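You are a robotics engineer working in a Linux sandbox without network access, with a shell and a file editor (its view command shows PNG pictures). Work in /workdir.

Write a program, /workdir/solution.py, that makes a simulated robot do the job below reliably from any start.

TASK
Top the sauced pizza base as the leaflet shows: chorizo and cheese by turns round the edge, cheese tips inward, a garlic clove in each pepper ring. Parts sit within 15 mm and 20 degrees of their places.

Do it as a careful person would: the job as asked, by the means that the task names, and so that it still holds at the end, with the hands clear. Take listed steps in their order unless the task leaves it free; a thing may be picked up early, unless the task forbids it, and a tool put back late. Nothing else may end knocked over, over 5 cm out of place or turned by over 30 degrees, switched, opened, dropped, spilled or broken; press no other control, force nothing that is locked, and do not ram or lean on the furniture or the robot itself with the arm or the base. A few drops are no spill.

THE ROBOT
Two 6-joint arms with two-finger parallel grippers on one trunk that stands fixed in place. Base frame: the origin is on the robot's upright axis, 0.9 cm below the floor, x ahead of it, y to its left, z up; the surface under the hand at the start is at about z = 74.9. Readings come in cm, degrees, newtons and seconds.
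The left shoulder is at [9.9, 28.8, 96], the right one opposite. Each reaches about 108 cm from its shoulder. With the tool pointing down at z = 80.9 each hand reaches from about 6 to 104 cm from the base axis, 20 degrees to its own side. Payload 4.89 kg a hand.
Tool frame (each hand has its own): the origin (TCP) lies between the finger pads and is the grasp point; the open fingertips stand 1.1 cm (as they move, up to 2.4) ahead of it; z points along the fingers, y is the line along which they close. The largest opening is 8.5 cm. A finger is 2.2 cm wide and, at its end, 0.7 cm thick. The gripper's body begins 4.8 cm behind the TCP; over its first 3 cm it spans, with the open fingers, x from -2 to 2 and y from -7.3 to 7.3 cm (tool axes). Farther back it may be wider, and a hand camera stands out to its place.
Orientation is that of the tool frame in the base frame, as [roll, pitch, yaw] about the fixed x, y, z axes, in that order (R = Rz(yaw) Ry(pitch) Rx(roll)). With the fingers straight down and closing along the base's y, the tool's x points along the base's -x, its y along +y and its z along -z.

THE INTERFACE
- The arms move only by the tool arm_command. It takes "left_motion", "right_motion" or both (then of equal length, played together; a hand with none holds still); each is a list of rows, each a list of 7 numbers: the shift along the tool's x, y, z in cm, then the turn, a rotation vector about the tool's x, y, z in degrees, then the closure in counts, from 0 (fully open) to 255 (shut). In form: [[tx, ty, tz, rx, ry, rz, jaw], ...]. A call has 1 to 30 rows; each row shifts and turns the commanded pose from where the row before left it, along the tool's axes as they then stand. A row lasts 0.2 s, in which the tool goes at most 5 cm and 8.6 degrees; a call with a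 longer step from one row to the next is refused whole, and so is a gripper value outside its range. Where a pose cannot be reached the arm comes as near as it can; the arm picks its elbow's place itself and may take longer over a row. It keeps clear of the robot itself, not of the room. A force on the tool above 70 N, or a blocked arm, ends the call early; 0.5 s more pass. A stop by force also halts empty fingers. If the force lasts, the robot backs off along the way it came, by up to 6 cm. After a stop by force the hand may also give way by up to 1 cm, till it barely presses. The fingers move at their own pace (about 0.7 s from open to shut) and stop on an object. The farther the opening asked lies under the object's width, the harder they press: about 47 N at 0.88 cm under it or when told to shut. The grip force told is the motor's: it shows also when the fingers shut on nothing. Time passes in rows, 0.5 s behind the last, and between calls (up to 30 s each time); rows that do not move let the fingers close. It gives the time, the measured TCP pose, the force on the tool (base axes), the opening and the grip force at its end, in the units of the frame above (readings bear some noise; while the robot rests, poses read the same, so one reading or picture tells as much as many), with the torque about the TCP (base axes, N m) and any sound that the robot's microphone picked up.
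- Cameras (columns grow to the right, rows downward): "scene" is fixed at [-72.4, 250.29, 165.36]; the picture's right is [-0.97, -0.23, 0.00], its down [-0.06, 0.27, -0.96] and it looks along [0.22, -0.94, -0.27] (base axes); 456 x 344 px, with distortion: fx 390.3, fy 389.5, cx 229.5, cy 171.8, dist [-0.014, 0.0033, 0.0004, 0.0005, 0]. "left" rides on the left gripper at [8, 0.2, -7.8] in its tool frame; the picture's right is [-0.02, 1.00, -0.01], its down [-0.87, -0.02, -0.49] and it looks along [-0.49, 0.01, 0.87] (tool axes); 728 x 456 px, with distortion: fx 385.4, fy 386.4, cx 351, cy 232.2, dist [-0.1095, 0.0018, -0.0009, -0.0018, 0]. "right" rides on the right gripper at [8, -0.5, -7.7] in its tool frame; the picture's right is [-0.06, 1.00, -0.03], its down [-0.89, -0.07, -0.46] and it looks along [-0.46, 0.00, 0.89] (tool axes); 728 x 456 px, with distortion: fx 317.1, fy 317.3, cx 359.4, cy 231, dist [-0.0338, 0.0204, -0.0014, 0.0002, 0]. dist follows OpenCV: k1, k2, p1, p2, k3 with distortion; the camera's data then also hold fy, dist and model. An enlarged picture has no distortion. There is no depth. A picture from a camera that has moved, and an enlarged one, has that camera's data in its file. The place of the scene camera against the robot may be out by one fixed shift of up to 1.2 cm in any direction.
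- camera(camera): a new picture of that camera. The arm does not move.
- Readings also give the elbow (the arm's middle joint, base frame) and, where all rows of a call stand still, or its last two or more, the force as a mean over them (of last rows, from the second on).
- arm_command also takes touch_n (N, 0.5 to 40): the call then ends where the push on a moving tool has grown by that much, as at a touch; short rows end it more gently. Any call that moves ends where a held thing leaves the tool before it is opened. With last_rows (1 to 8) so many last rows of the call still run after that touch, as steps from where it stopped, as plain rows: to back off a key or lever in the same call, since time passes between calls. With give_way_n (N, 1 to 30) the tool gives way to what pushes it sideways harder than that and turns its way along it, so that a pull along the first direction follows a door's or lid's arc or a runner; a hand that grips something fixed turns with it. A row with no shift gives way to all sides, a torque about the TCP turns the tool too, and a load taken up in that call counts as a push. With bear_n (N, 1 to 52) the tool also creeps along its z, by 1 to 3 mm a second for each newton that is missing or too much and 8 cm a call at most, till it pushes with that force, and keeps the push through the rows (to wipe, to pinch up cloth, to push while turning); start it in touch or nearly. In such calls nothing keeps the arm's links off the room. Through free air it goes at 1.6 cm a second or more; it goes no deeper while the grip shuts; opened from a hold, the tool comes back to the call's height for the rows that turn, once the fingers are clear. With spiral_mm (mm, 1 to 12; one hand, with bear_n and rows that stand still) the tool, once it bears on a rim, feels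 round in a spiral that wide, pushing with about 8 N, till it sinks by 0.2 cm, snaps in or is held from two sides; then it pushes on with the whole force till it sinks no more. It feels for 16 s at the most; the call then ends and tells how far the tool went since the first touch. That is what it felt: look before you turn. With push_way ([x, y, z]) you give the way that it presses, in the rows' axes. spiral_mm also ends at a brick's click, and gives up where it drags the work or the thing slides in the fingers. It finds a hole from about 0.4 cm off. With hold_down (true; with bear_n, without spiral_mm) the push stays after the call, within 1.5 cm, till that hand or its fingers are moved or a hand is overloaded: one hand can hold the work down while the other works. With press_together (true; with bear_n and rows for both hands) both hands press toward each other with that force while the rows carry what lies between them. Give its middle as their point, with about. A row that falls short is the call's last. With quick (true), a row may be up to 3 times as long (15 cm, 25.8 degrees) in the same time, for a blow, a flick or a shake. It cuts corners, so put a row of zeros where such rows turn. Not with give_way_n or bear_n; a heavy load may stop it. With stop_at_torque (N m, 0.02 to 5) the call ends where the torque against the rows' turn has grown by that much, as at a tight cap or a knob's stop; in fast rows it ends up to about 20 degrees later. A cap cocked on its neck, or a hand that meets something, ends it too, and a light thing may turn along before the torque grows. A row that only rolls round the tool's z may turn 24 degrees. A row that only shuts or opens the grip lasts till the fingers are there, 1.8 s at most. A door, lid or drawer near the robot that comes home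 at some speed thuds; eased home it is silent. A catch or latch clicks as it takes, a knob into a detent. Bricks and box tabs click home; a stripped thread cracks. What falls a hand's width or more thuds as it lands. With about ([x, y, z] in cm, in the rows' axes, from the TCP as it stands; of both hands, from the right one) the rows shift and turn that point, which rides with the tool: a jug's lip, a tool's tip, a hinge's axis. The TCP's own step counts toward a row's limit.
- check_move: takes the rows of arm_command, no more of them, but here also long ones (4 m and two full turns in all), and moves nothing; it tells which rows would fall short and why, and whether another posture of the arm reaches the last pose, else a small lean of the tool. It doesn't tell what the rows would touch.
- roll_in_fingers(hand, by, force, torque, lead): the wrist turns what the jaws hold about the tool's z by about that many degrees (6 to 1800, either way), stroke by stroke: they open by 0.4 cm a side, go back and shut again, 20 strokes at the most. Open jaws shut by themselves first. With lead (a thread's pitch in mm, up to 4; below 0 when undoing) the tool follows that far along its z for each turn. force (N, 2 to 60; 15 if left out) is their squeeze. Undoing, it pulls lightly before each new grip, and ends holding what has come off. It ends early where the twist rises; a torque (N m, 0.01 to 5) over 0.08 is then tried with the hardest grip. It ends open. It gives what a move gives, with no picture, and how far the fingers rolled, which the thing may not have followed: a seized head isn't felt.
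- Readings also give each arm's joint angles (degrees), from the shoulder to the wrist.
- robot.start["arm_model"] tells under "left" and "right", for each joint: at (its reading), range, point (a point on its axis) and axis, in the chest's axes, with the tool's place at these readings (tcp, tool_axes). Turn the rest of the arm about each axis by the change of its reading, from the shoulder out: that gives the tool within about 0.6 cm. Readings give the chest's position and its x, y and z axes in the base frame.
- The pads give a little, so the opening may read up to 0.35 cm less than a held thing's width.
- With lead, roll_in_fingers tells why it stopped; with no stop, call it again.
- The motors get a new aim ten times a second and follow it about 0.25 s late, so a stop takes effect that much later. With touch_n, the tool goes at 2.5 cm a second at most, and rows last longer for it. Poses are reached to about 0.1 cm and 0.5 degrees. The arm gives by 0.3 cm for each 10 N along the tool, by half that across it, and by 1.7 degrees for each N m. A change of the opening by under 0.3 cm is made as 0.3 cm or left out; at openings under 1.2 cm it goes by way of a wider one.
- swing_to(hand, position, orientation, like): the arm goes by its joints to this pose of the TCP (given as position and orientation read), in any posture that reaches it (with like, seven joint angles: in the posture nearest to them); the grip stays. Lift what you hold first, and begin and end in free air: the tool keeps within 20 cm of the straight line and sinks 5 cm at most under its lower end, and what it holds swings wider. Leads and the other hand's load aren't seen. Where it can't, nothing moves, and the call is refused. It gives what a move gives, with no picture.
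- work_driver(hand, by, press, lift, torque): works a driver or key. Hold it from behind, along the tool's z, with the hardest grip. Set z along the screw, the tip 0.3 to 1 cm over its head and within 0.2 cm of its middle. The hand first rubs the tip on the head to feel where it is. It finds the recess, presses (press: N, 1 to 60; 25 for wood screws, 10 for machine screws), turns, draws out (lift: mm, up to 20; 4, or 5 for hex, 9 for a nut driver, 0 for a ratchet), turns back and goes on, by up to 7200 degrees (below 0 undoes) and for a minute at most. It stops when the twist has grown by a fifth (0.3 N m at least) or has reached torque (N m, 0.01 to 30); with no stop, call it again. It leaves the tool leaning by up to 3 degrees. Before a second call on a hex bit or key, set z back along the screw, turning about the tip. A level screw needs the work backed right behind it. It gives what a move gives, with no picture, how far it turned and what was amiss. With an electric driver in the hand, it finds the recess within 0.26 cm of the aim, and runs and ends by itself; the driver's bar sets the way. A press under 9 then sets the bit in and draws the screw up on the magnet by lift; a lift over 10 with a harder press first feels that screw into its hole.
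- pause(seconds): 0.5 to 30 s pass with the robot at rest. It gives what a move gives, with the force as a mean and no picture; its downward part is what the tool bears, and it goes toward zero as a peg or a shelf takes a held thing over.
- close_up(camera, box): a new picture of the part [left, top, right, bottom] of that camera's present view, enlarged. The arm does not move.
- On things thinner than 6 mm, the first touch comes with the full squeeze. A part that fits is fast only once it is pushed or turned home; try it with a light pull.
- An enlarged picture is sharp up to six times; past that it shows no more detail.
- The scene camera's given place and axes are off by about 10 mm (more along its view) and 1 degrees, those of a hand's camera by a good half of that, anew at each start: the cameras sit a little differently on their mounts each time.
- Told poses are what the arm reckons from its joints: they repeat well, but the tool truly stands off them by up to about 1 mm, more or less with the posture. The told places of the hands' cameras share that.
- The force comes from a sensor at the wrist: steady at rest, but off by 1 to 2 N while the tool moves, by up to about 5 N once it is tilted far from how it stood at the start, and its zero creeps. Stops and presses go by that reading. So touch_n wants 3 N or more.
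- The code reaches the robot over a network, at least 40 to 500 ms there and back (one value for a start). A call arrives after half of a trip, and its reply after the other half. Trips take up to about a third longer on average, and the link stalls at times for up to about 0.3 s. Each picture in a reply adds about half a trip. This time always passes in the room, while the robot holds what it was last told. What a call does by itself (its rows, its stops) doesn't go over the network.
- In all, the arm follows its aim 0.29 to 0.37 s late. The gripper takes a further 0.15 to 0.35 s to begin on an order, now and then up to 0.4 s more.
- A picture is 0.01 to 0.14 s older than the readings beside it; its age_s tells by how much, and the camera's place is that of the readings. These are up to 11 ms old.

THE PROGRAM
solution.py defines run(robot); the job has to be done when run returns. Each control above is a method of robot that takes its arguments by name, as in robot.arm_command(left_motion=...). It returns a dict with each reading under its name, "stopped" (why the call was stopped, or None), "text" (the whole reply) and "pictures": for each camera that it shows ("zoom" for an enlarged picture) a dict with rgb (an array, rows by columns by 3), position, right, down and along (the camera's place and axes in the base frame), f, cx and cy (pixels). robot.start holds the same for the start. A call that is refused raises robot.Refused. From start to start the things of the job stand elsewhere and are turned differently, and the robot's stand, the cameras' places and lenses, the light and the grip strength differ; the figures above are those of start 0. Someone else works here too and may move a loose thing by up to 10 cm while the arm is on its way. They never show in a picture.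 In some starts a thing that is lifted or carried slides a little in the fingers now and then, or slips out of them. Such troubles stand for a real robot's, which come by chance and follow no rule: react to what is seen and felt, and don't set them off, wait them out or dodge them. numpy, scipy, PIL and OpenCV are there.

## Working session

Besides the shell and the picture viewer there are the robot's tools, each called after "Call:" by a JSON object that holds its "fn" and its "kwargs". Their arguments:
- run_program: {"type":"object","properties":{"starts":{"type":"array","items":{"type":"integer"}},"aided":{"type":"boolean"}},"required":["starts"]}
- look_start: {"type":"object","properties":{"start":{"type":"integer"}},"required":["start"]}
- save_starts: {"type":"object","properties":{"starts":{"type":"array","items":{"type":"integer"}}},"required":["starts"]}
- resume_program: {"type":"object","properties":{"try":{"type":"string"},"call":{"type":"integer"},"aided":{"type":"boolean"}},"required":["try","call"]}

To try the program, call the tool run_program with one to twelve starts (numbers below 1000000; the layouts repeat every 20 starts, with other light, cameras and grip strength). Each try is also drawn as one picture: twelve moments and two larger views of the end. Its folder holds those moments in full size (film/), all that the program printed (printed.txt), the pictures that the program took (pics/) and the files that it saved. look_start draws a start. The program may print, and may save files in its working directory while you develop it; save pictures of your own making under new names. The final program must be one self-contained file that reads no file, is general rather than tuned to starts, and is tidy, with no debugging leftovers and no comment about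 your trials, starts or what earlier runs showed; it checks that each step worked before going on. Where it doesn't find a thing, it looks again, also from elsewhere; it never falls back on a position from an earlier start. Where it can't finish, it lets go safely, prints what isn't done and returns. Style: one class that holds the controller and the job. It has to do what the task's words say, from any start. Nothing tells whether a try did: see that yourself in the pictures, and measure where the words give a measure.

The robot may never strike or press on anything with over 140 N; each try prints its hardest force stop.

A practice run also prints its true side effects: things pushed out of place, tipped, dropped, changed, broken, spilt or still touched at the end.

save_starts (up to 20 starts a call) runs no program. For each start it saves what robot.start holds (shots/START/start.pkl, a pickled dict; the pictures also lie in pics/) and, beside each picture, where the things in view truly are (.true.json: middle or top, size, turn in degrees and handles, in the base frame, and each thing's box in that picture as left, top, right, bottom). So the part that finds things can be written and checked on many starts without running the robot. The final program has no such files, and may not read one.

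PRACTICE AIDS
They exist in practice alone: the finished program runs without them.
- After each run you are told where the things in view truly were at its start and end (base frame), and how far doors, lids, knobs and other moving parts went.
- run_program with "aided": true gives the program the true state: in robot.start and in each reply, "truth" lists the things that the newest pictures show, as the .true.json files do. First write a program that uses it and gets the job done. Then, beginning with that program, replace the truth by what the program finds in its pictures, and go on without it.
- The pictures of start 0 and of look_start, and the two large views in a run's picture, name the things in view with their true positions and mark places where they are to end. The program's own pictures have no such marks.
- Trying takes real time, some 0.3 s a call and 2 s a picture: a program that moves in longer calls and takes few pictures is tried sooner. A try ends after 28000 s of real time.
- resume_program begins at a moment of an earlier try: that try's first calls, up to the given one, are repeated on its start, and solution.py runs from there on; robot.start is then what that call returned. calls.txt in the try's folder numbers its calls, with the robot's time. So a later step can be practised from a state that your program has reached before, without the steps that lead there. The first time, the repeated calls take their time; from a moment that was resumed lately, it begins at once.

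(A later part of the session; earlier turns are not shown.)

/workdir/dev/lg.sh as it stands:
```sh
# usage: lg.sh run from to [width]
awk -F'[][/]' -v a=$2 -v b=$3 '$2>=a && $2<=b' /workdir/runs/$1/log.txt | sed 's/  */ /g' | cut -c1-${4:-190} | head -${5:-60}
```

```bash
cd /workdir/dev; cat > g2.sh <<'E'
sh lg.sh $1 $2 $3 160 2000 | grep -v "gap ask\|bear\|STOCK\|STOP" | grep -v "cheese\|chorizo\|ring" | sed 's/fit //; s/garlic //; s/ d ([^)]*)//; s/thorough/th/' | head -${4:-45}
E
sh g2.sh 036_start181 215 620 70
```

```text
[215/78] th 2 (54.2 -23.9 74.2) yaw -5 (0) tilt 0 score 0.45 roll 83 true-me (0.05 0.01 0.10) yaw 1 tilt 83
[220/78] !! roll True
[224/80] th 2 (54.7 -22.9 74.2) yaw 6 (11) tilt 0 score 0.50 roll 0 true-me (0.01 0.07 -0.00) yaw 0 tilt 0
[224/80] PLAN right to 270.0 cost 49 grasp 32 dir 90 w 1.46 rooms 1.30 0.45 leans 15 15 t 0.3
[226/81] level 1 (54.7 -22.9 74.2) yaw 6 (0) tilt 0 score 0.46 roll 0 true-me (-0.01 0.08 -0.00) yaw -0 tilt 0
[233/81] holds True F 1.1
[240/83] level 1 (75.0 -8.6 75.5) yaw -84 (28) tilt 0 score 0.00 roll 0 
[244/85] th 2 (75.3 -8.0 76.2) yaw -89 (24) tilt 1 score 0.00 roll 0 
[244/85] !! notthere (76.3 -8.7 75.6)
[244/85] !! off garlic
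[244/85] INSPECT
[248/87] PIZZA (77.92 -4.66 74.87) -23.0 k 0.993 table 73.60
[248/87] level 2 (82.0 -6.4 75.5) yaw -26 (-4) tilt 0 score 0.54 roll 0 true-me (0.09 0.02 -0.06) yaw 3 tilt 0
[248/87] level 2 (79.5 -0.5 75.5) yaw 73 (4) tilt 0 score 0.53 roll 0 true-me (0.04 0.12 -0.06) yaw -4 tilt 0
[248/87] !! search
[286/105] th 2 (58.8 -23.0 74.2) yaw 31 (176) tilt 0 score 0.41 roll -174 true-me (-0.05 -0.01 -0.10) yaw -3 tilt 157
[286/105] PLAN right to REST cost 90 grasp 70 dir 2 w 2.56 rooms 0.65 1.30 leans 45 23 t 0.6
[288/106] level 1 (58.8 -23.0 74.2) yaw 28 (-3) tilt 0 score 0.34 roll -174 true-me (-0.04 0.03 -0.10) yaw -0 tilt 157
[294/106] holds True F 3.4
[300/107] level 1 (53.8 -24.3 75.1) yaw 99 (-21) tilt 0 score 0.14 roll 0 true-me (-0.09 0.11 -0.80) yaw 10 tilt 83
[304/109] th 2 (53.7 -24.2 74.2) yaw 109 (-11) tilt 0 score 0.39 roll 83 true-me (0.03 0.03 0.10) yaw -0 tilt 83
[309/111] th 2 (92.5 32.2 74.2) yaw 7 (3) tilt 0 score 0.41 roll 0 true-me (-0.03 0.07 0.10) yaw 1 tilt 31
[309/111] PLAN left to 270.0 cost 56 grasp 9 dir 90 w 1.46 rooms 0.45 0.30 leans 30 30 t 1.1
[311/112] level 1 (92.4 32.2 74.2) yaw 4 (-3) tilt 0 score 0.25 roll 0 true-me (0.13 0.10 0.10) yaw 4 tilt 31
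[317/112] holds True F 4.3
[320/113] lower left -0.09 (-1.4 -1.0 -0.3)
[324/114] level 1 (76.5 -8.4 75.5) yaw -109 (4) tilt 0 score 0.52 roll 0 true-me (-0.11 -0.15 -0.06) yaw -1 tilt 0
[329/116] th 2 (53.7 -24.2 74.2) yaw 108 (-2) tilt 0 score 0.44 roll 83 true-me (0.00 0.04 0.10) yaw 1 tilt 83
[334/116] !! roll True
[338/118] th 2 (52.7 -24.5 74.2) yaw 117 (9) tilt 0 score 0.52 roll 0 true-me (-0.09 0.10 -0.00) yaw 1 tilt 0
[338/118] PLAN right to 180.0 cost 27 grasp 0 dir 90 w 1.46 rooms 1.30 0.30 leans 0 0 t 0.1
[340/119] level 1 (52.7 -24.5 74.2) yaw 117 (-0) tilt 0 score 0.50 roll 0 true-me (-0.08 0.11 -0.00) yaw 1 tilt 0
[346/119] holds True F 1.8
[353/121] level 1 (73.7 -2.9 75.5) yaw 159 (2) tilt 0 score 0.52 roll 0 true-me (-0.04 0.04 -0.06) yaw 0 tilt 0
[353/121] INSPECT
[357/123] PIZZA (77.93 -4.71 74.87) -23.0 k 0.993 table 73.60
[357/123] level 2 (82.0 -6.5 75.5) yaw -27 (-0) tilt 0 score 0.54 roll 0 true-me (0.08 0.06 -0.06) yaw 4 tilt 0
[357/123] level 2 (79.5 -0.6 75.5) yaw 71 (-2) tilt 0 score 0.53 roll 0 true-me (0.03 0.18 -0.06) yaw -2 tilt 0
[357/123] level 2 (73.8 -3.0 75.5) yaw 158 (-1) tilt 0 score 0.53 roll 0 true-me (-0.12 0.11 -0.06) yaw 1 tilt 0
[357/123] level 2 (76.4 -8.7 75.5) yaw -108 (1) tilt 0 score 0.55 roll 0 true-me (-0.05 0.07 -0.06) yaw -2 tilt 0
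[367/126] holds True F 1.1
[370/127] lower left -0.10 (-0.1 -0.5 0.0)
[385/132] holds False F 0.1
[400/136] holds True F 0.5
[418/142] holds True F 0.4
[433/147] lower left 0.09 (-0.1 -0.1 0.7)
[436/148] holds True F 0.7
[451/153] lower left -0.09 (-0.5 -0.8 1.3)
[454/154] holds True F 0.7
[457/155] lower left -0.09 (-0.2 -0.5 1.2)
[472/160] holds True F 0.3
[479/162] INSPECT
[483/164] PIZZA (77.90 -4.72 74.87) -23.0 k 0.993 table 73.60
[483/164] level 2 (81.9 -6.5 75.5) yaw -27 (-1) tilt 0 score 0.49 roll 0 
[483/164] level 2 (79.4 -0.6 75.5) yaw 71 (0) tilt 0 score 0.54 roll 0 true-me (0.13 0.16 -0.06) yaw -2 tilt 0
[483/164] level 2 (73.7 -3.0 75.5) yaw 158 (-0) tilt 0 score 0.51 roll 0 true-me (-0.02 0.12 -0.06) yaw 1 tilt 0
[483/164] level 2 (76.3 -8.7 75.5) yaw -109 (-1) tilt 0 score 0.54 roll 0 true-me (0.06 0.06 -0.06) yaw -1 tilt 0
[497/167] holds True F 3.8
[516/172] holds True F 2.2
[534/177] holds True F 1.8
[553/182] holds True F 3.6
[572/187] holds True F 1.4
[589/192] holds True F 1.6
[596/194] INSPECT
[600/196] PIZZA (77.92 -4.68 74.87) -23.0 k 0.993 table 73.60
[600/196] level 2 (82.0 -6.4 75.5) yaw -27 (0) tilt 0 score 0.54 roll 0 
[600/196] level 2 (79.4 -0.5 75.5) yaw 71 (1) tilt 0 score 0.51 roll 0 true-me (0.06 0.14 -0.06) yaw -2 tilt 0
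[600/196] level 2 (73.8 -3.0 75.5) yaw 158 (1) tilt 0 score 0.56 roll 0 true-me (-0.12 0.10 -0.06) yaw 1 tilt 0
[600/196] level 2 (76.4 -8.7 75.5) yaw -108 (1) tilt 0 score 0.55 roll 0 
[604/198] PIZZA (77.93 -4.68 74.87) -23.0 k 0.993 table 73.60
```

```bash
cd /workdir/dev && sh g2.sh 036_start5201 205 240; echo; sh g2.sh 036_start5201 325 380; echo; sh g2.sh 036_start5101 230 300; echo;  sh g2.sh 036_start5301 230 280
```

```text
[209/76] th 2 (54.0 -24.0 74.2) yaw 120 (-1) tilt 0 score 0.40 roll -174 true-me (-0.11 0.07 -0.02) yaw 1 tilt 168
[213/78] th 2 (54.0 -24.0 74.2) yaw 122 (2) tilt 0 score 0.43 roll -174 true-me (-0.15 0.11 -0.02) yaw -1 tilt 168
[213/78] PLAN right to REST cost 90 grasp 70 dir 2 w 2.56 rooms 0.65 1.30 leans 45 23 t 0.5
[215/79] level 1 (54.0 -23.9 74.2) yaw 120 (-2) tilt 0 score 0.34 roll -174 true-me (-0.10 0.04 -0.02) yaw 1 tilt 168
[221/79] holds True F 2.7
[227/80] level 1 (53.5 -24.2 75.1) yaw 99 (-21) tilt 0 score 0.14 roll 0 true-me (0.30 0.12 -0.82) yaw 32 tilt 117
[231/82] th 2 (53.7 -24.3 74.7) yaw 129 (9) tilt 3 score 0.30 roll -174 true-me (0.07 0.17 -0.43) yaw 2 tilt 117
[231/82] !! notthere (53.9 -24.0 75.1)
[231/82] INSPECT
[235/84] PIZZA (77.93 -4.70 74.89) -23.0 k 0.994 table 73.62
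[235/84] level 2 (81.9 -6.5 75.5) yaw -24 (-1) tilt 0 score 0.54 roll 0 true-me (0.05 0.04 -0.08) yaw 1 tilt 0
[235/84] level 2 (76.3 -8.9 75.5) yaw -114 (0) tilt 0 score 0.55 roll 0 true-me (-0.02 -0.02 -0.08) yaw -0 tilt 0
[235/84] !! search

[329/125] th 2 (53.8 -24.2 74.2) yaw 131 (179) tilt 0 score 0.32 roll -174 true-me (-0.01 0.13 0.08) yaw 0 tilt 117
[329/125] PLAN right to REST cost 130 grasp 70 dir 2 w 2.56 rooms 0.65 1.30 leans 45 23 t 0.6
[331/126] level 1 (53.8 -24.2 74.2) yaw 134 (4) tilt 0 score 0.21 roll -174 true-me (0.01 0.10 0.08) yaw -3 tilt 117
[343/126] holds False F 0.1
[343/126] !! lost (54.7 -23.4 80.9)
[350/128] th 2 (53.2 -25.0 74.2) yaw 137 (6) tilt 0 score 0.36 roll 83 true-me (-0.04 0.09 0.08) yaw -0 tilt 83
[355/128] !! roll True
[359/130] th 2 (52.3 -25.8 74.2) yaw 144 (7) tilt 0 score 0.41 roll 0 true-me (-0.02 0.02 -0.02) yaw -0 tilt 0
[359/130] PLAN right to 90.0 cost 29 grasp 0 dir 90 w 1.46 rooms 1.30 0.30 leans 0 0 t 0.1
[361/131] level 1 (52.3 -25.9 74.2) yaw 144 (-1) tilt 0 score 0.41 roll 0 true-me (-0.00 0.05 -0.02) yaw 0 tilt 0
[365/131] holds False F 0.4
[365/131] !! lost (52.4 -25.9 80.8)
[372/133] th 2 (52.4 -25.8 74.2) yaw 143 (-1) tilt 0 score 0.43 roll 0 true-me (-0.09 0.01 -0.02) yaw 0 tilt 0
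[372/133] PLAN right to 90.0 cost 69 grasp 0 dir 90 w 1.46 rooms 1.30 0.30 leans 0 0 t 1.5
[374/134] level 1 (52.3 -25.8 74.2) yaw 142 (-0) tilt 0 score 0.42 roll 0 true-me (-0.04 0.03 -0.02) yaw 1 tilt 0
[379/134] holds True F 2.0

[230/81] level 1 (73.8 -2.8 75.5) yaw 157 (-0) tilt 0 score 0.50 roll 0 true-me (0.14 -0.15 -0.11) yaw -1 tilt 0
[234/83] th 2 (53.9 -23.9 74.2) yaw 119 (-2) tilt 0 score 0.46 roll -174 true-me (-0.12 -0.02 -0.05) yaw 1 tilt 168
[234/83] PLAN right to REST cost 90 grasp 70 dir 2 w 2.56 rooms 0.65 1.30 leans 45 23 t 0.5
[236/84] level 1 (53.9 -23.9 74.2) yaw 120 (1) tilt 0 score 0.39 roll -174 true-me (-0.09 -0.02 -0.05) yaw 0 tilt 168
[248/84] holds False F 0.1
[248/84] !! lost (55.0 -23.2 80.8)
[255/86] th 2 (53.5 -24.2 74.2) yaw 93 (-26) tilt 0 score 0.49 roll -174 true-me (-0.03 0.05 -0.05) yaw -1 tilt 168
[255/86] PLAN right to REST cost 89 grasp 70 dir 2 w 2.56 rooms 0.65 1.30 leans 45 23 t 0.5
[257/87] level 1 (53.5 -24.2 74.2) yaw 91 (-2) tilt 0 score 0.48 roll -174 true-me (0.02 0.06 -0.05) yaw 1 tilt 168
[259/87] lower left -0.09 (0.9 0.1 2.8)
[263/87] holds True F 2.0
[269/88] level 1 (53.5 -24.5 75.2) yaw 108 (-12) tilt 0 score 0.15 roll 0 true-me (-0.00 -0.05 -0.85) yaw 31 tilt 83
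[273/90] th 2 (53.5 -24.5 74.2) yaw 138 (18) tilt 0 score 0.38 roll 83 true-me (0.02 0.01 0.05) yaw 1 tilt 83
[277/92] th 2 (53.5 -24.5 74.2) yaw 137 (-1) tilt 0 score 0.34 roll 83 true-me (-0.02 0.03 0.05) yaw 2 tilt 83
[282/92] !! roll True
[286/94] th 2 (52.7 -25.4 74.2) yaw 146 (9) tilt 0 score 0.44 roll 0 true-me (-0.11 -0.03 -0.05) yaw 0 tilt 0
[286/94] PLAN right to 0.0 cost 51 grasp 32 dir 90 w 1.46 rooms 1.30 0.45 leans 15 15 t 1.5
[288/95] level 1 (52.7 -25.4 74.2) yaw 145 (-1) tilt 0 score 0.38 roll 0 true-me (-0.09 -0.01 -0.05) yaw 1 tilt 0
[295/95] holds True F 1.8

[233/83] th 2 (53.9 -23.9 74.2) yaw 121 (1) tilt 0 score 0.49 roll -174 true-me (0.00 0.04 0.01) yaw 0 tilt 168
[233/83] PLAN right to REST cost 90 grasp 70 dir 2 w 2.56 rooms 0.65 1.30 leans 45 23 t 0.5
[235/84] level 1 (53.8 -23.9 74.2) yaw 120 (-1) tilt 0 score 0.41 roll -174 true-me (0.05 -0.01 0.01) yaw 1 tilt 168
[240/84] holds True F 1.9
[242/84] lower left 0.12 (-0.6 0.7 -0.1)
[247/85] level 1 (53.2 -24.6 75.1) yaw 90 (-30) tilt 0 score 0.20 roll 0 true-me (0.65 0.68 -0.79) yaw 42 tilt 117
[251/87] th 2 (53.8 -24.0 74.2) yaw 130 (10) tilt 0 score 0.33 roll -174 true-me (-0.00 0.07 0.11) yaw 2 tilt 117
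[255/89] th 2 (53.8 -24.0 74.2) yaw 132 (3) tilt 0 score 0.37 roll -174 true-me (0.00 0.10 0.11) yaw -0 tilt 117
[255/89] PLAN right to REST cost 90 grasp 70 dir 2 w 2.56 rooms 0.65 1.30 leans 45 23 t 0.5
[257/90] level 1 (53.7 -24.0 74.2) yaw 135 (3) tilt 0 score 0.25 roll -174 true-me (0.05 0.11 0.11) yaw -3 tilt 117
[264/90] holds True F 3.0
[270/91] level 1 (53.0 -24.6 75.1) yaw 145 (25) tilt 0 score 0.12 roll 0 true-me (0.09 0.26 -0.89) yaw -11 tilt 0
[274/93] th 2 (53.1 -24.3 74.2) yaw 134 (14) tilt 0 score 0.48 roll 0 true-me (0.02 0.01 0.01) yaw 0 tilt 0
[278/95] th 2 (53.1 -24.3 74.2) yaw 134 (0) tilt 0 score 0.43 roll 0 true-me (0.02 0.02 0.01) yaw 0 tilt 0
[278/95] PLAN right to 180.0 cost 47 grasp 9 dir 90 w 1.46 rooms 0.90 0.30 leans 30 30 t 0.2
[280/96] level 1 (53.0 -24.3 74.2) yaw 134 (-0) tilt 0 score 0.41 roll 0 true-me (0.06 0.03 0.01) yaw 0 tilt 0
```

```bash
cd /workdir; wc -l dev/p*.py; cat dev/mk.sh
```

```text
  271 dev/p1_geo.py
  679 dev/p2_vision.py
  393 dev/p3_ctl.py
  339 dev/p4_job.py
 1682 total
cd /workdir/dev; cat p[0-9]_*.py "$@" | grep -v "#DEV" > ../solution.py; python3 -c "exec(open('/workdir/solution.py').read())"
```

```bash
cd /workdir; cat dev/p3_ctl.py
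```

```text
# ---------------------------------------------------------------- the robot and its job

class PizzaTopper:
    """Drives both arms, keeps a model of the table, and lays the toppings one by one."""

    def __init__(self, robot):
        self.robot = robot
        self.reading = robot.start
        self.gap = dict.fromkeys(SIDE, WIDE_OPEN)
        self.camera_error = {hand: np.zeros(6) for hand in SIDE}
        self.grey = {camera: np.zeros(3) for camera in (*SIDE, "zoom")}
        self.mount = {}
        for hand in SIDE:
            position, axes = self.pose(hand)
            view = make_view(robot.start["pictures"], hand, hand, [])
            self.mount[hand] = (view, (view.eye - position) @ axes, view.axes @ axes)
        self.parked = set()
        self.table = NOMINAL_TABLE
        self.pizza = self.leaflet = self.drawn_crust = None
        self.boards, self.loose, self.places, self.order = [], [], [], []
        self.mistaken, self.doubted, self.failed_grasps = [], [], []
        self.holding = None
        self.searches = self.rolls = 0
        self.map_table()

    # ------------------------------------------------------------ the arms

    def pose(self, hand):
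        axes = Rotation.from_euler("xyz", self.reading[f"{hand}_orientation"], degrees=True).as_matrix()
        return np.array(self.reading[f"{hand}_position"], float), axes

    def posture(self, hand, position, axes):
        """How the arm stands at a tool pose: its heading, its wrist joints, and whether it gets there."""
        model = self.robot.start["arm_model"][hand]
        joints = np.array(model["point"]) + self.robot.start["chest position"]
        reach = np.linalg.norm(np.cross(np.diff(joints[2:5], axis=0), model["axis"][1]), axis=1).sum()
        sideways = (joints[5] - joints[0]) @ model["axis"][1]
        flange = np.subtract(model["tcp"], model["point"][5])
        length = abs(flange @ model["axis"][6])
        wrist = position - length * axes[:, 2]
        azimuth = bearing(wrist - joints[0]) - np.degrees(np.arcsin(sideways / max(apart(wrist, joints[0]), 20)))
        across = heading(azimuth + 90)
        forward = unit(np.cross(axes[:, 2], across))
        knee = wrist - forward * np.sqrt(flange @ flange - length ** 2)
        stretch = np.hypot((knee - joints[0]) @ heading(azimuth), knee[2] - joints[0, 2])
        roll = np.degrees(np.arccos(np.clip(-axes[:, 0] @ forward, -1, 1)))
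        return SimpleNamespace(azimuth=azimuth, roll=roll, stretch=stretch,
                               joints=np.array([wrist, knee, knee - sideways * across]),
                               spare=min(reach - 0.4 - stretch, stretch - 16))

    def reaches(self, hand, position, axes):
        posture = self.posture(hand, position, axes)
        return posture.spare > 0.3 and posture.roll < 160

    def within_reach(self, hand, position, axes):
        """The pose, shifted along the arm's heading till the arm gets there."""
        for _ in range(6):
            posture = self.posture(hand, position, axes)
            if posture.spare > -0.02:
                break
            position = position + heading(posture.azimuth) * posture.spare * np.sign(posture.stretch - 50)
        return position, axes

    def line(self, hand, start, end, step=4.0):
        """Poses from start to end, one for each row; the wrist keeps off its end stops."""
        def coordinates(position, axes):
            lean = swing(-UP, axes[:, 2])
            azimuth = self.posture(hand, position, axes).azimuth
            return np.r_[position, azimuth + wrap(bearing(turn(-lean) @ -axes[:, 0]) - azimuth), lean]

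        first, last = coordinates(*start), coordinates(*end)
        change = last - first
        rows = max(1, int(np.ceil(max(np.linalg.norm(change[:3]) / step, np.linalg.norm(change[3:]) / 7.0))))
        return [self.within_reach(hand, row[:3], tool_axes(row[3], row[4:]))
                for row in np.linspace(first, last, rows + 1)[1:]]

    def follow(self, hand, poses, **options):
        """Move through the poses; False where the robot stopped on the way."""
        position, axes = self.pose(hand)
        counts, rows = closure(self.gap[hand]), []
        for next_position, next_axes in poses:
            twist = Rotation.from_matrix(axes.T @ next_axes).as_rotvec(degrees=True)
            parts = int(max(np.linalg.norm(twist) / 8.5, np.linalg.norm(next_position - position) / 4.9)) + 1
            for part in range(parts):
                shift = (next_position - position) @ axes @ turn(twist * part / parts)
                rows.append([*(shift / parts).tolist(), *(twist / parts).tolist(), counts])
            position, axes = next_position, next_axes
        for first in range(0, len(rows), 30):
            self.reading = self.robot.arm_command(**{f"{hand}_motion": rows[first:first + 30]}, **options)
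            if self.reading["stopped"]:
                return False
        return True

    def set_gap(self, hand, gap, run_up=0.0):
        """Set the fingers; as they don't move by very little, a small step needs a run-up."""
        if run_up or gap != self.gap[hand]:
            self.gap[hand] = gap
            rows = [[0, 0, 0, 0, 0, 0, closure(opening)] for opening in (gap + run_up, gap)]
            self.reading = self.robot.arm_command(**{f"{hand}_motion": rows})

    def intrusion(self, points):
        """How far the lowest of these points lies under the top of what stands on the table."""
        return (height_at(self.relief, points) - points[..., 2]).max(axis=-1)

    def hand_intrusion(self, hand, pose, gap, margin):
        position, axes = pose
        wrist = self.posture(hand, *pose).joints[:, None] + JOINT_SHELL
        return max(self.intrusion(position + hand_points(round(gap, 2), margin) @ axes.T),
                   self.intrusion(wrist.reshape(-1, 3)))

    def route(self, hand, goal):
        """The lowest way to the goal that clears everything: straight, or up, across and down."""
        start = self.pose(hand)

        def worst(poses, margin, headroom):
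            return max(self.hand_intrusion(hand, pose, self.gap[hand], margin) for pose in poses) + headroom

        direct = self.line(hand, start, goal)
        best = (worst([start] + direct, 1.5, 2.0), direct)
        lowest = max(start[0][2], goal[0][2])
        front = self.leaflet[0] - 12 if self.leaflet is not None else WORK_AREA[2]
        for z, limit in product(np.arange(lowest, max(lowest, self.table + 34) + 1, 1.5), (WORK_AREA[2], front)):
            if best[0] < 0:
                break
            first, last = (self.within_reach(hand, np.r_[position[:2], z], axes) for position, axes in (start, goal))
            bends = [(np.minimum(position, (limit, np.inf, np.inf)), axes)
                     for position, axes in (first, last) if position[0] > limit]
            stops = [start, first, *bends, last, goal]
            up, *across, down = (self.line(hand, *leg) for leg in zip(stops, stops[1:]))
            across = sum(across, [])
            risk = max(worst(across, 1.5, 2.0), worst(up + down, 0.1, -0.3))
            best = min(best, (risk, up + across + down), key=lambda way: way[0])
        return best[1]

    def travel(self, hand, goal):
        """Bring a hand to a pose through free air, with the other hand out of the way."""
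        for other in SIDE.keys() - {hand}:
            self.park(other)
        self.parked.discard(hand)
        arrived = self.follow(hand, self.route(hand, goal) + [goal] * 2)
        return arrived and np.linalg.norm(self.pose(hand)[0] - goal[0]) < 1.0

    def park(self, hand):
        if hand not in self.parked:
            self.parked.add(hand)
            self.follow(hand, self.route(hand, (np.array([42.0, 54.0 * SIDE[hand], 106.0]), tool_axes(0))))

    def lower(self, hand, goal):
        """Go straight to the goal below, slowly at the end, till a touch; tells the way left."""
        start = self.pose(hand)
        near = (goal[0] + 1.2 * unit(start[0] - goal[0]), goal[1])
        self.follow(hand, self.line(hand, start, near, 0.4) + self.line(hand, near, goal, 0.12), touch_n=4)
        return self.pose(hand)[0][2] - goal[0][2]

    def lift(self, hand, height=HOVER):
        position, axes = self.pose(hand)
        heights = [*np.linspace(0.3, 1.2, 3), *np.linspace(1.2, height, 4)[1:], height, height]
        return self.follow(hand, [(position + rise * UP, axes) for rise in heights])

    # ------------------------------------------------------------ the cameras

    def aim(self, hand, eye, target, yaw=0.0):
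        """The tool pose that has the camera at `eye` and the target in view beside the fingers."""
        upright = tool_axes(yaw)
        axes = turn(swing(upright @ FREE_SIGHT, unit(np.subtract(target, eye)))) @ upright
        return eye - axes @ self.mount[hand][1], axes

    def prepare(self, view):
        """The calibrated view, with what the fingers cover marked."""
        view = remounted(view, self.camera_error[view.hand])
        view.clear, view.grey = np.ones_like(view.clear), self.grey[view.camera]
        for corners in view.fingers:
            hide(view, corners, 2.0 if self.camera_error[view.hand].any() else 5.0)
        return view

    def look(self, hand, target=None, radius=4.5):
        """A new picture; with a target, an enlarged one of that radius round it."""
        position, axes = self.pose(hand)
        if target is None:
            camera, reply = hand, self.robot.camera(camera=hand)
        else:
            lens, offset, camera_axes = self.mount[hand]
            lens.told = (position + axes @ offset, camera_axes @ axes.T)
            lens = remounted(lens, self.camera_error[hand])
            size = np.array(lens.rgb.shape[1::-1])
            half = radius * lens.focal[1] / max((target - lens.eye) @ lens.axes[2], 1.0)
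            half = size * np.clip(half / size[1], 0.07, 0.49)
            middle = np.clip(project(lens, target), half, size - 1 - half)
            box = [int(edge) for edge in (*(middle - half), *(middle + half))]
            camera, reply = "zoom", self.robot.close_up(camera=hand, box=box)
        fingers = [position + np.array(list(product(*zip(*box)))) @ axes.T
                   for box in finger_boxes(min(self.reading[f"{hand}_finger_gap"], WIDE_OPEN))]
        return self.prepare(make_view(reply["pictures"], camera, hand, fingers))

    def look_from(self, hand, eye, target, yaw=0.0, radius=None):
        """A picture of the target from this place, or from as near to it as the hand gets."""
        self.gap[hand] = WIDE_OPEN
        for back in range(0, 40, 2):
            pose = self.aim(hand, eye - back * heading(-20.0 * SIDE[hand]), target, yaw)
            if self.posture(hand, *pose).spare > 2 and self.hand_intrusion(hand, pose, WIDE_OPEN, 1.5) < -3:
                break
        self.travel(hand, pose)
        return self.look(hand) if radius is None else self.look(hand, target, radius)

    def look_twice(self, hand, target):
        """Two enlarged pictures of a spot from well apart, along lines of sight that are free."""
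        self.gap[hand] = WIDE_OPEN
        here, axes = self.pose(hand)
        spots = target + np.vstack([2.2 * COMPASS, np.zeros(3)])
        present = float(np.clip(bearing(-axes[:, 0]), -100, 100))
        options = []
        for distance, slant, azimuth, yaw in product((24, 33, 42), (10, 22, 34), range(0, 360, 30),
                                                     (present, 0.0)):
            sight = heading(float(azimuth)) * np.sin(np.radians(slant)) + UP * np.cos(np.radians(slant))
            pose = self.aim(hand, target + distance * sight, target, yaw)
            lean = tilt(pose[1])
            if lean < 40 and self.reaches(hand, *pose) and self.hand_intrusion(hand, pose, WIDE_OPEN, 1.5) < -3:
                blocked = (self.intrusion(spots[:, None] + np.arange(2.0, distance)[:, None] * sight) > 0).mean()
                cost = 60 * blocked + 0.4 * distance + 0.1 * lean + 0.4 * abs(slant - 22) + 0.03 * abs(yaw - present)
                options.append((cost, sight, pose))
        if len(options) < 2:
            return []
        pair = min(combinations(options, 2),
                   key=lambda two: two[0][0] + two[1][0] + 250 * max(0, two[0][1] @ two[1][1] - 0.8))
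        views = []
        for _, _, pose in sorted(pair, key=lambda option: np.linalg.norm(option[2][0] - here)):
            self.travel(hand, pose)
            views.append(self.look(hand, target, 6.5))
        return views

    # ------------------------------------------------------------ the model of the table

    def laid(self):
        return [place.piece for place in self.places if place.piece]

    def map_table(self):
        """Draw how high things stand: `ground` without the toppings, `relief` with them."""
        def cells(points):
            return np.round((points[:, :2] - WORK_AREA[:2]) * RELIEF_DENSITY).astype(np.int32)

        def add(loops, height):
            covered = cv2.fillPoly(np.zeros(relief.shape, np.uint8), loops, 1) > 0
            relief[covered] = np.maximum(relief[covered], height)

        grid = level_grid(WORK_AREA, self.table, RELIEF_DENSITY)
        relief = grid[..., 2].copy()
        for board in self.boards:
            add([cells(board)], self.table + BOARD_HEIGHT)
        if self.pizza is not None:
            pan = np.interp(apart(grid, self.pizza.centre) / self.pizza.scale, *zip(*PAN_PROFILE), right=0)
            relief = np.maximum(relief, self.table + pan * self.pizza.scale)
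        self.ground = relief.copy()
        if self.leaflet is not None:
            away, width = heading(self.leaflet[3]), self.leaflet[4]
            depth = (grid - self.leaflet[:3]) @ away
            beside = abs((grid - self.leaflet[:3]) @ np.cross(away, UP)) > width / 2 + 0.2
            slope = np.radians(LEAFLET_SLOPE)
            height = np.clip((depth + 0.4) * np.tan(slope), 0, LEAFLET_LENGTH * width * np.sin(slope) + 0.5)
            relief = np.maximum(relief, self.table + np.where(depth > 0.46 * width, 100, height * ~beside))
        for piece in self.laid() + [piece for piece in self.loose if piece.score > SURE]:
            body = body_points(piece, self.pizza.scale)
            hole = cells(piece.centre + self.pizza.scale * RING_HOLE @ piece.axes.T)
            add([cv2.convexHull(cells(body))[:, 0]] + [hole] * (piece.kind in RINGS), body[:, 2].max())
        self.relief = relief

    def sweep(self, shift):
        """Pictures of the whole table and of what stands behind it."""
        views = []
        for hand in sorted(SIDE, key=self.parked.__contains__):
            for x, y, ahead, inward in SWEEP:
                eye = np.array([x, y * SIDE[hand], NOMINAL_TABLE + 40]) + np.multiply(shift, (1, SIDE[hand], 1))
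                views.append(self.look_from(hand, eye, eye + (ahead, -inward * SIDE[hand], -40)))
            if self.leaflet is not None:
                views += self.look_beside_leaflet(hand)
        return views

    def look_beside_leaflet(self, hand):
        corner = on_leaflet(self.leaflet, (-0.5 * SIDE[hand], 0))
        frame = np.array([heading(self.leaflet[3]), heading(self.leaflet[3] + 90 * SIDE[hand]), UP])
        return [self.look_from(hand, corner + eye @ frame, corner + (11, 7, 0) @ frame)
                for eye in ((-7, 3, 33), (-3, 17, 30))]

    def free_spot(self, spots):
        """Of these points on a flat top, the one with the most free room round it, or None."""
        circles = np.arange(0.0, 8.1, 0.5)[:, None, None] * heading(np.arange(0.0, 360.0, 6.0))
        room = [np.r_[self.intrusion(spot + circles) > 0.3, True].argmax() for spot in spots]
        return spots[int(np.argmax(room))] if max(room, default=0) > 7 else None

    def spots_before_pan(self):
        centre = np.r_[self.pizza.centre[:2], self.table]
        return [centre + turn(UP * self.leaflet[3]) @ (-back, aside * side, 0)
                for aside, side, back in product(range(0, 22, 3), (-1, 1), (22, 25, 28))]

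    def touch_table(self):
        """Find the table's height with the fingertips at a bare spot."""
        hand = "right"
        spot = self.free_spot(self.spots_before_pan())
        if spot is None:
            return
        self.gap[hand] = 1.5
        level, axes = spot + UP * fingertip(self.gap[hand]), tool_axes(0)
        if not self.travel(hand, (level + UP * HOVER, axes)):
            return
        self.lower(hand, (level + UP * 0.9, axes))
        if not self.follow(hand, self.line(hand, self.pose(hand), (level - UP * 0.9, axes), 0.07), touch_n=3):
            self.table = self.pose(hand)[0][2] - fingertip(self.gap[hand]) + 0.03
        self.lift(hand)

    def balance(self, views):
        """Take the bare table's colour as grey for each camera that took these views."""
        grid = level_grid((40, -55, 100, 55), self.table, 1)
        bare = self.intrusion(grid[:, :, None] + 1.5 * COMPASS) < 0.1
        for camera in {view.camera for view in views}:
            seen = [sample(view, grid) for view in views if view.camera == camera]
            colours = np.vstack([log_colour(colours[clear & bare]) for colours, clear in seen])
            if len(colours):
                self.grey[camera][:] = np.median(colours, axis=0)

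    def take_stock(self, views):
        """Find the leaflet, the boards and the loose toppings in views of the whole table."""
        leaflet = find_leaflet(views, self.table)
        if leaflet is not None:
            self.leaflet = leaflet
        for view in views:
            hide(view, leaflet_corners(self.leaflet), 0.3)
        self.boards = find_boards(views, self.table, self.pizza)
        self.map_table()
        self.balance(views)
        self.loose = find_toppings(views, self.pizza, self.ground, self.laid())
        for piece, ghost in product(self.loose, self.mistaken):
            if piece.kind == ghost.kind and apart(piece.centre, ghost.centre) < 1.0:
                piece.score *= 0.5
        self.map_table()

    def survey(self):
        """Find the pizza base and the leaflet, calibrate the cameras and map the table."""
        views, of_pan = [], []
        for shift in SWEEP_SHIFTS:
            views += self.sweep(shift)
            sauce, self.leaflet = spot_sauce(views, self.table + SAUCE_HEIGHT), find_leaflet(views, self.table)
            if sauce is not None and self.leaflet is not None:
                break
        else:
            raise RuntimeError("the pizza base or the leaflet is nowhere to be seen")
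        self.map_table()
        for hand in reversed(SIDE):
            views += self.look_beside_leaflet(hand)
            for offset, yaw in CALIBRATION_VIEWS:
                eye = sauce[0] + np.multiply(offset, (1, SIDE[hand], 1))
                of_pan.append(self.look_from(hand, eye, sauce[0], yaw * SIDE[hand]))
        for touched in (False, True):
            *sauce, self.camera_error = calibrate(views + of_pan, *sauce, self.table if touched else None)
            self.pizza = SimpleNamespace(centre=sauce[0], scale=sauce[1] / SAUCE_RADIUS, yaw=self.leaflet[3])
            self.table = sauce[0][2] - SAUCE_HEIGHT * self.pizza.scale
            self.take_stock([self.prepare(view) for view in views])
            if not touched:
                self.touch_table()

    def read_leaflet(self):
        hand, width = "right", self.leaflet[4]
        facing = unit(UP * 0.8 - heading(self.leaflet[3]))
        middle, from_above = on_leaflet(self.leaflet, [(0.05, 0.46), LEAFLET_DISCS[-1]])
        self.order = read_order(self.look_from(hand, middle + 42 * facing, middle, radius=0.33 * width), self.leaflet)
        view = self.look_from(hand, from_above + 32 * facing, from_above, radius=0.13 * width)
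        self.places, self.drawn_crust = read_pattern(view, self.leaflet)

    def locate_pizza(self):
        """Measure where the base stands and how it is turned; gives the pictures taken for it."""
        hand = min(SIDE, key=self.parked.__contains__)
        centre, radius = self.pizza.centre, SAUCE_RADIUS * self.pizza.scale
        for _ in range(3):
            views = [self.look_from(hand, centre + (-7, aside * SIDE[hand], 41), centre, radius=1.27 * radius)
                     for aside in (-7, 9)]
            if all(sauce_in_place(view, centre, radius, 1.5) for view in views):
                break
            sauce = spot_sauce([self.look(hand)], centre[2])
            if sauce is not None:
                centre = sauce[0]
        centre = centre_sauce(views, centre, radius)
        if centre is None:
            raise RuntimeError("the pizza base is nowhere to be seen")
        ridge = centre + UP * CRUST_HEIGHT * self.pizza.scale + radius * CRUST_BAND
        waves = sum(crust_waves(*sample(view, ridge)) for view in views)
        yaw = crust_turn(waves, self.drawn_crust, self.pizza.yaw)
        spin = turn(UP * (yaw - self.pizza.yaw))
        for piece in self.laid():
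            piece.centre, piece.axes = centre + spin @ (piece.centre - self.pizza.centre), spin @ piece.axes
        self.pizza.centre, self.pizza.yaw = centre, yaw
        self.map_table()
        self.balance(views)
        return views
```

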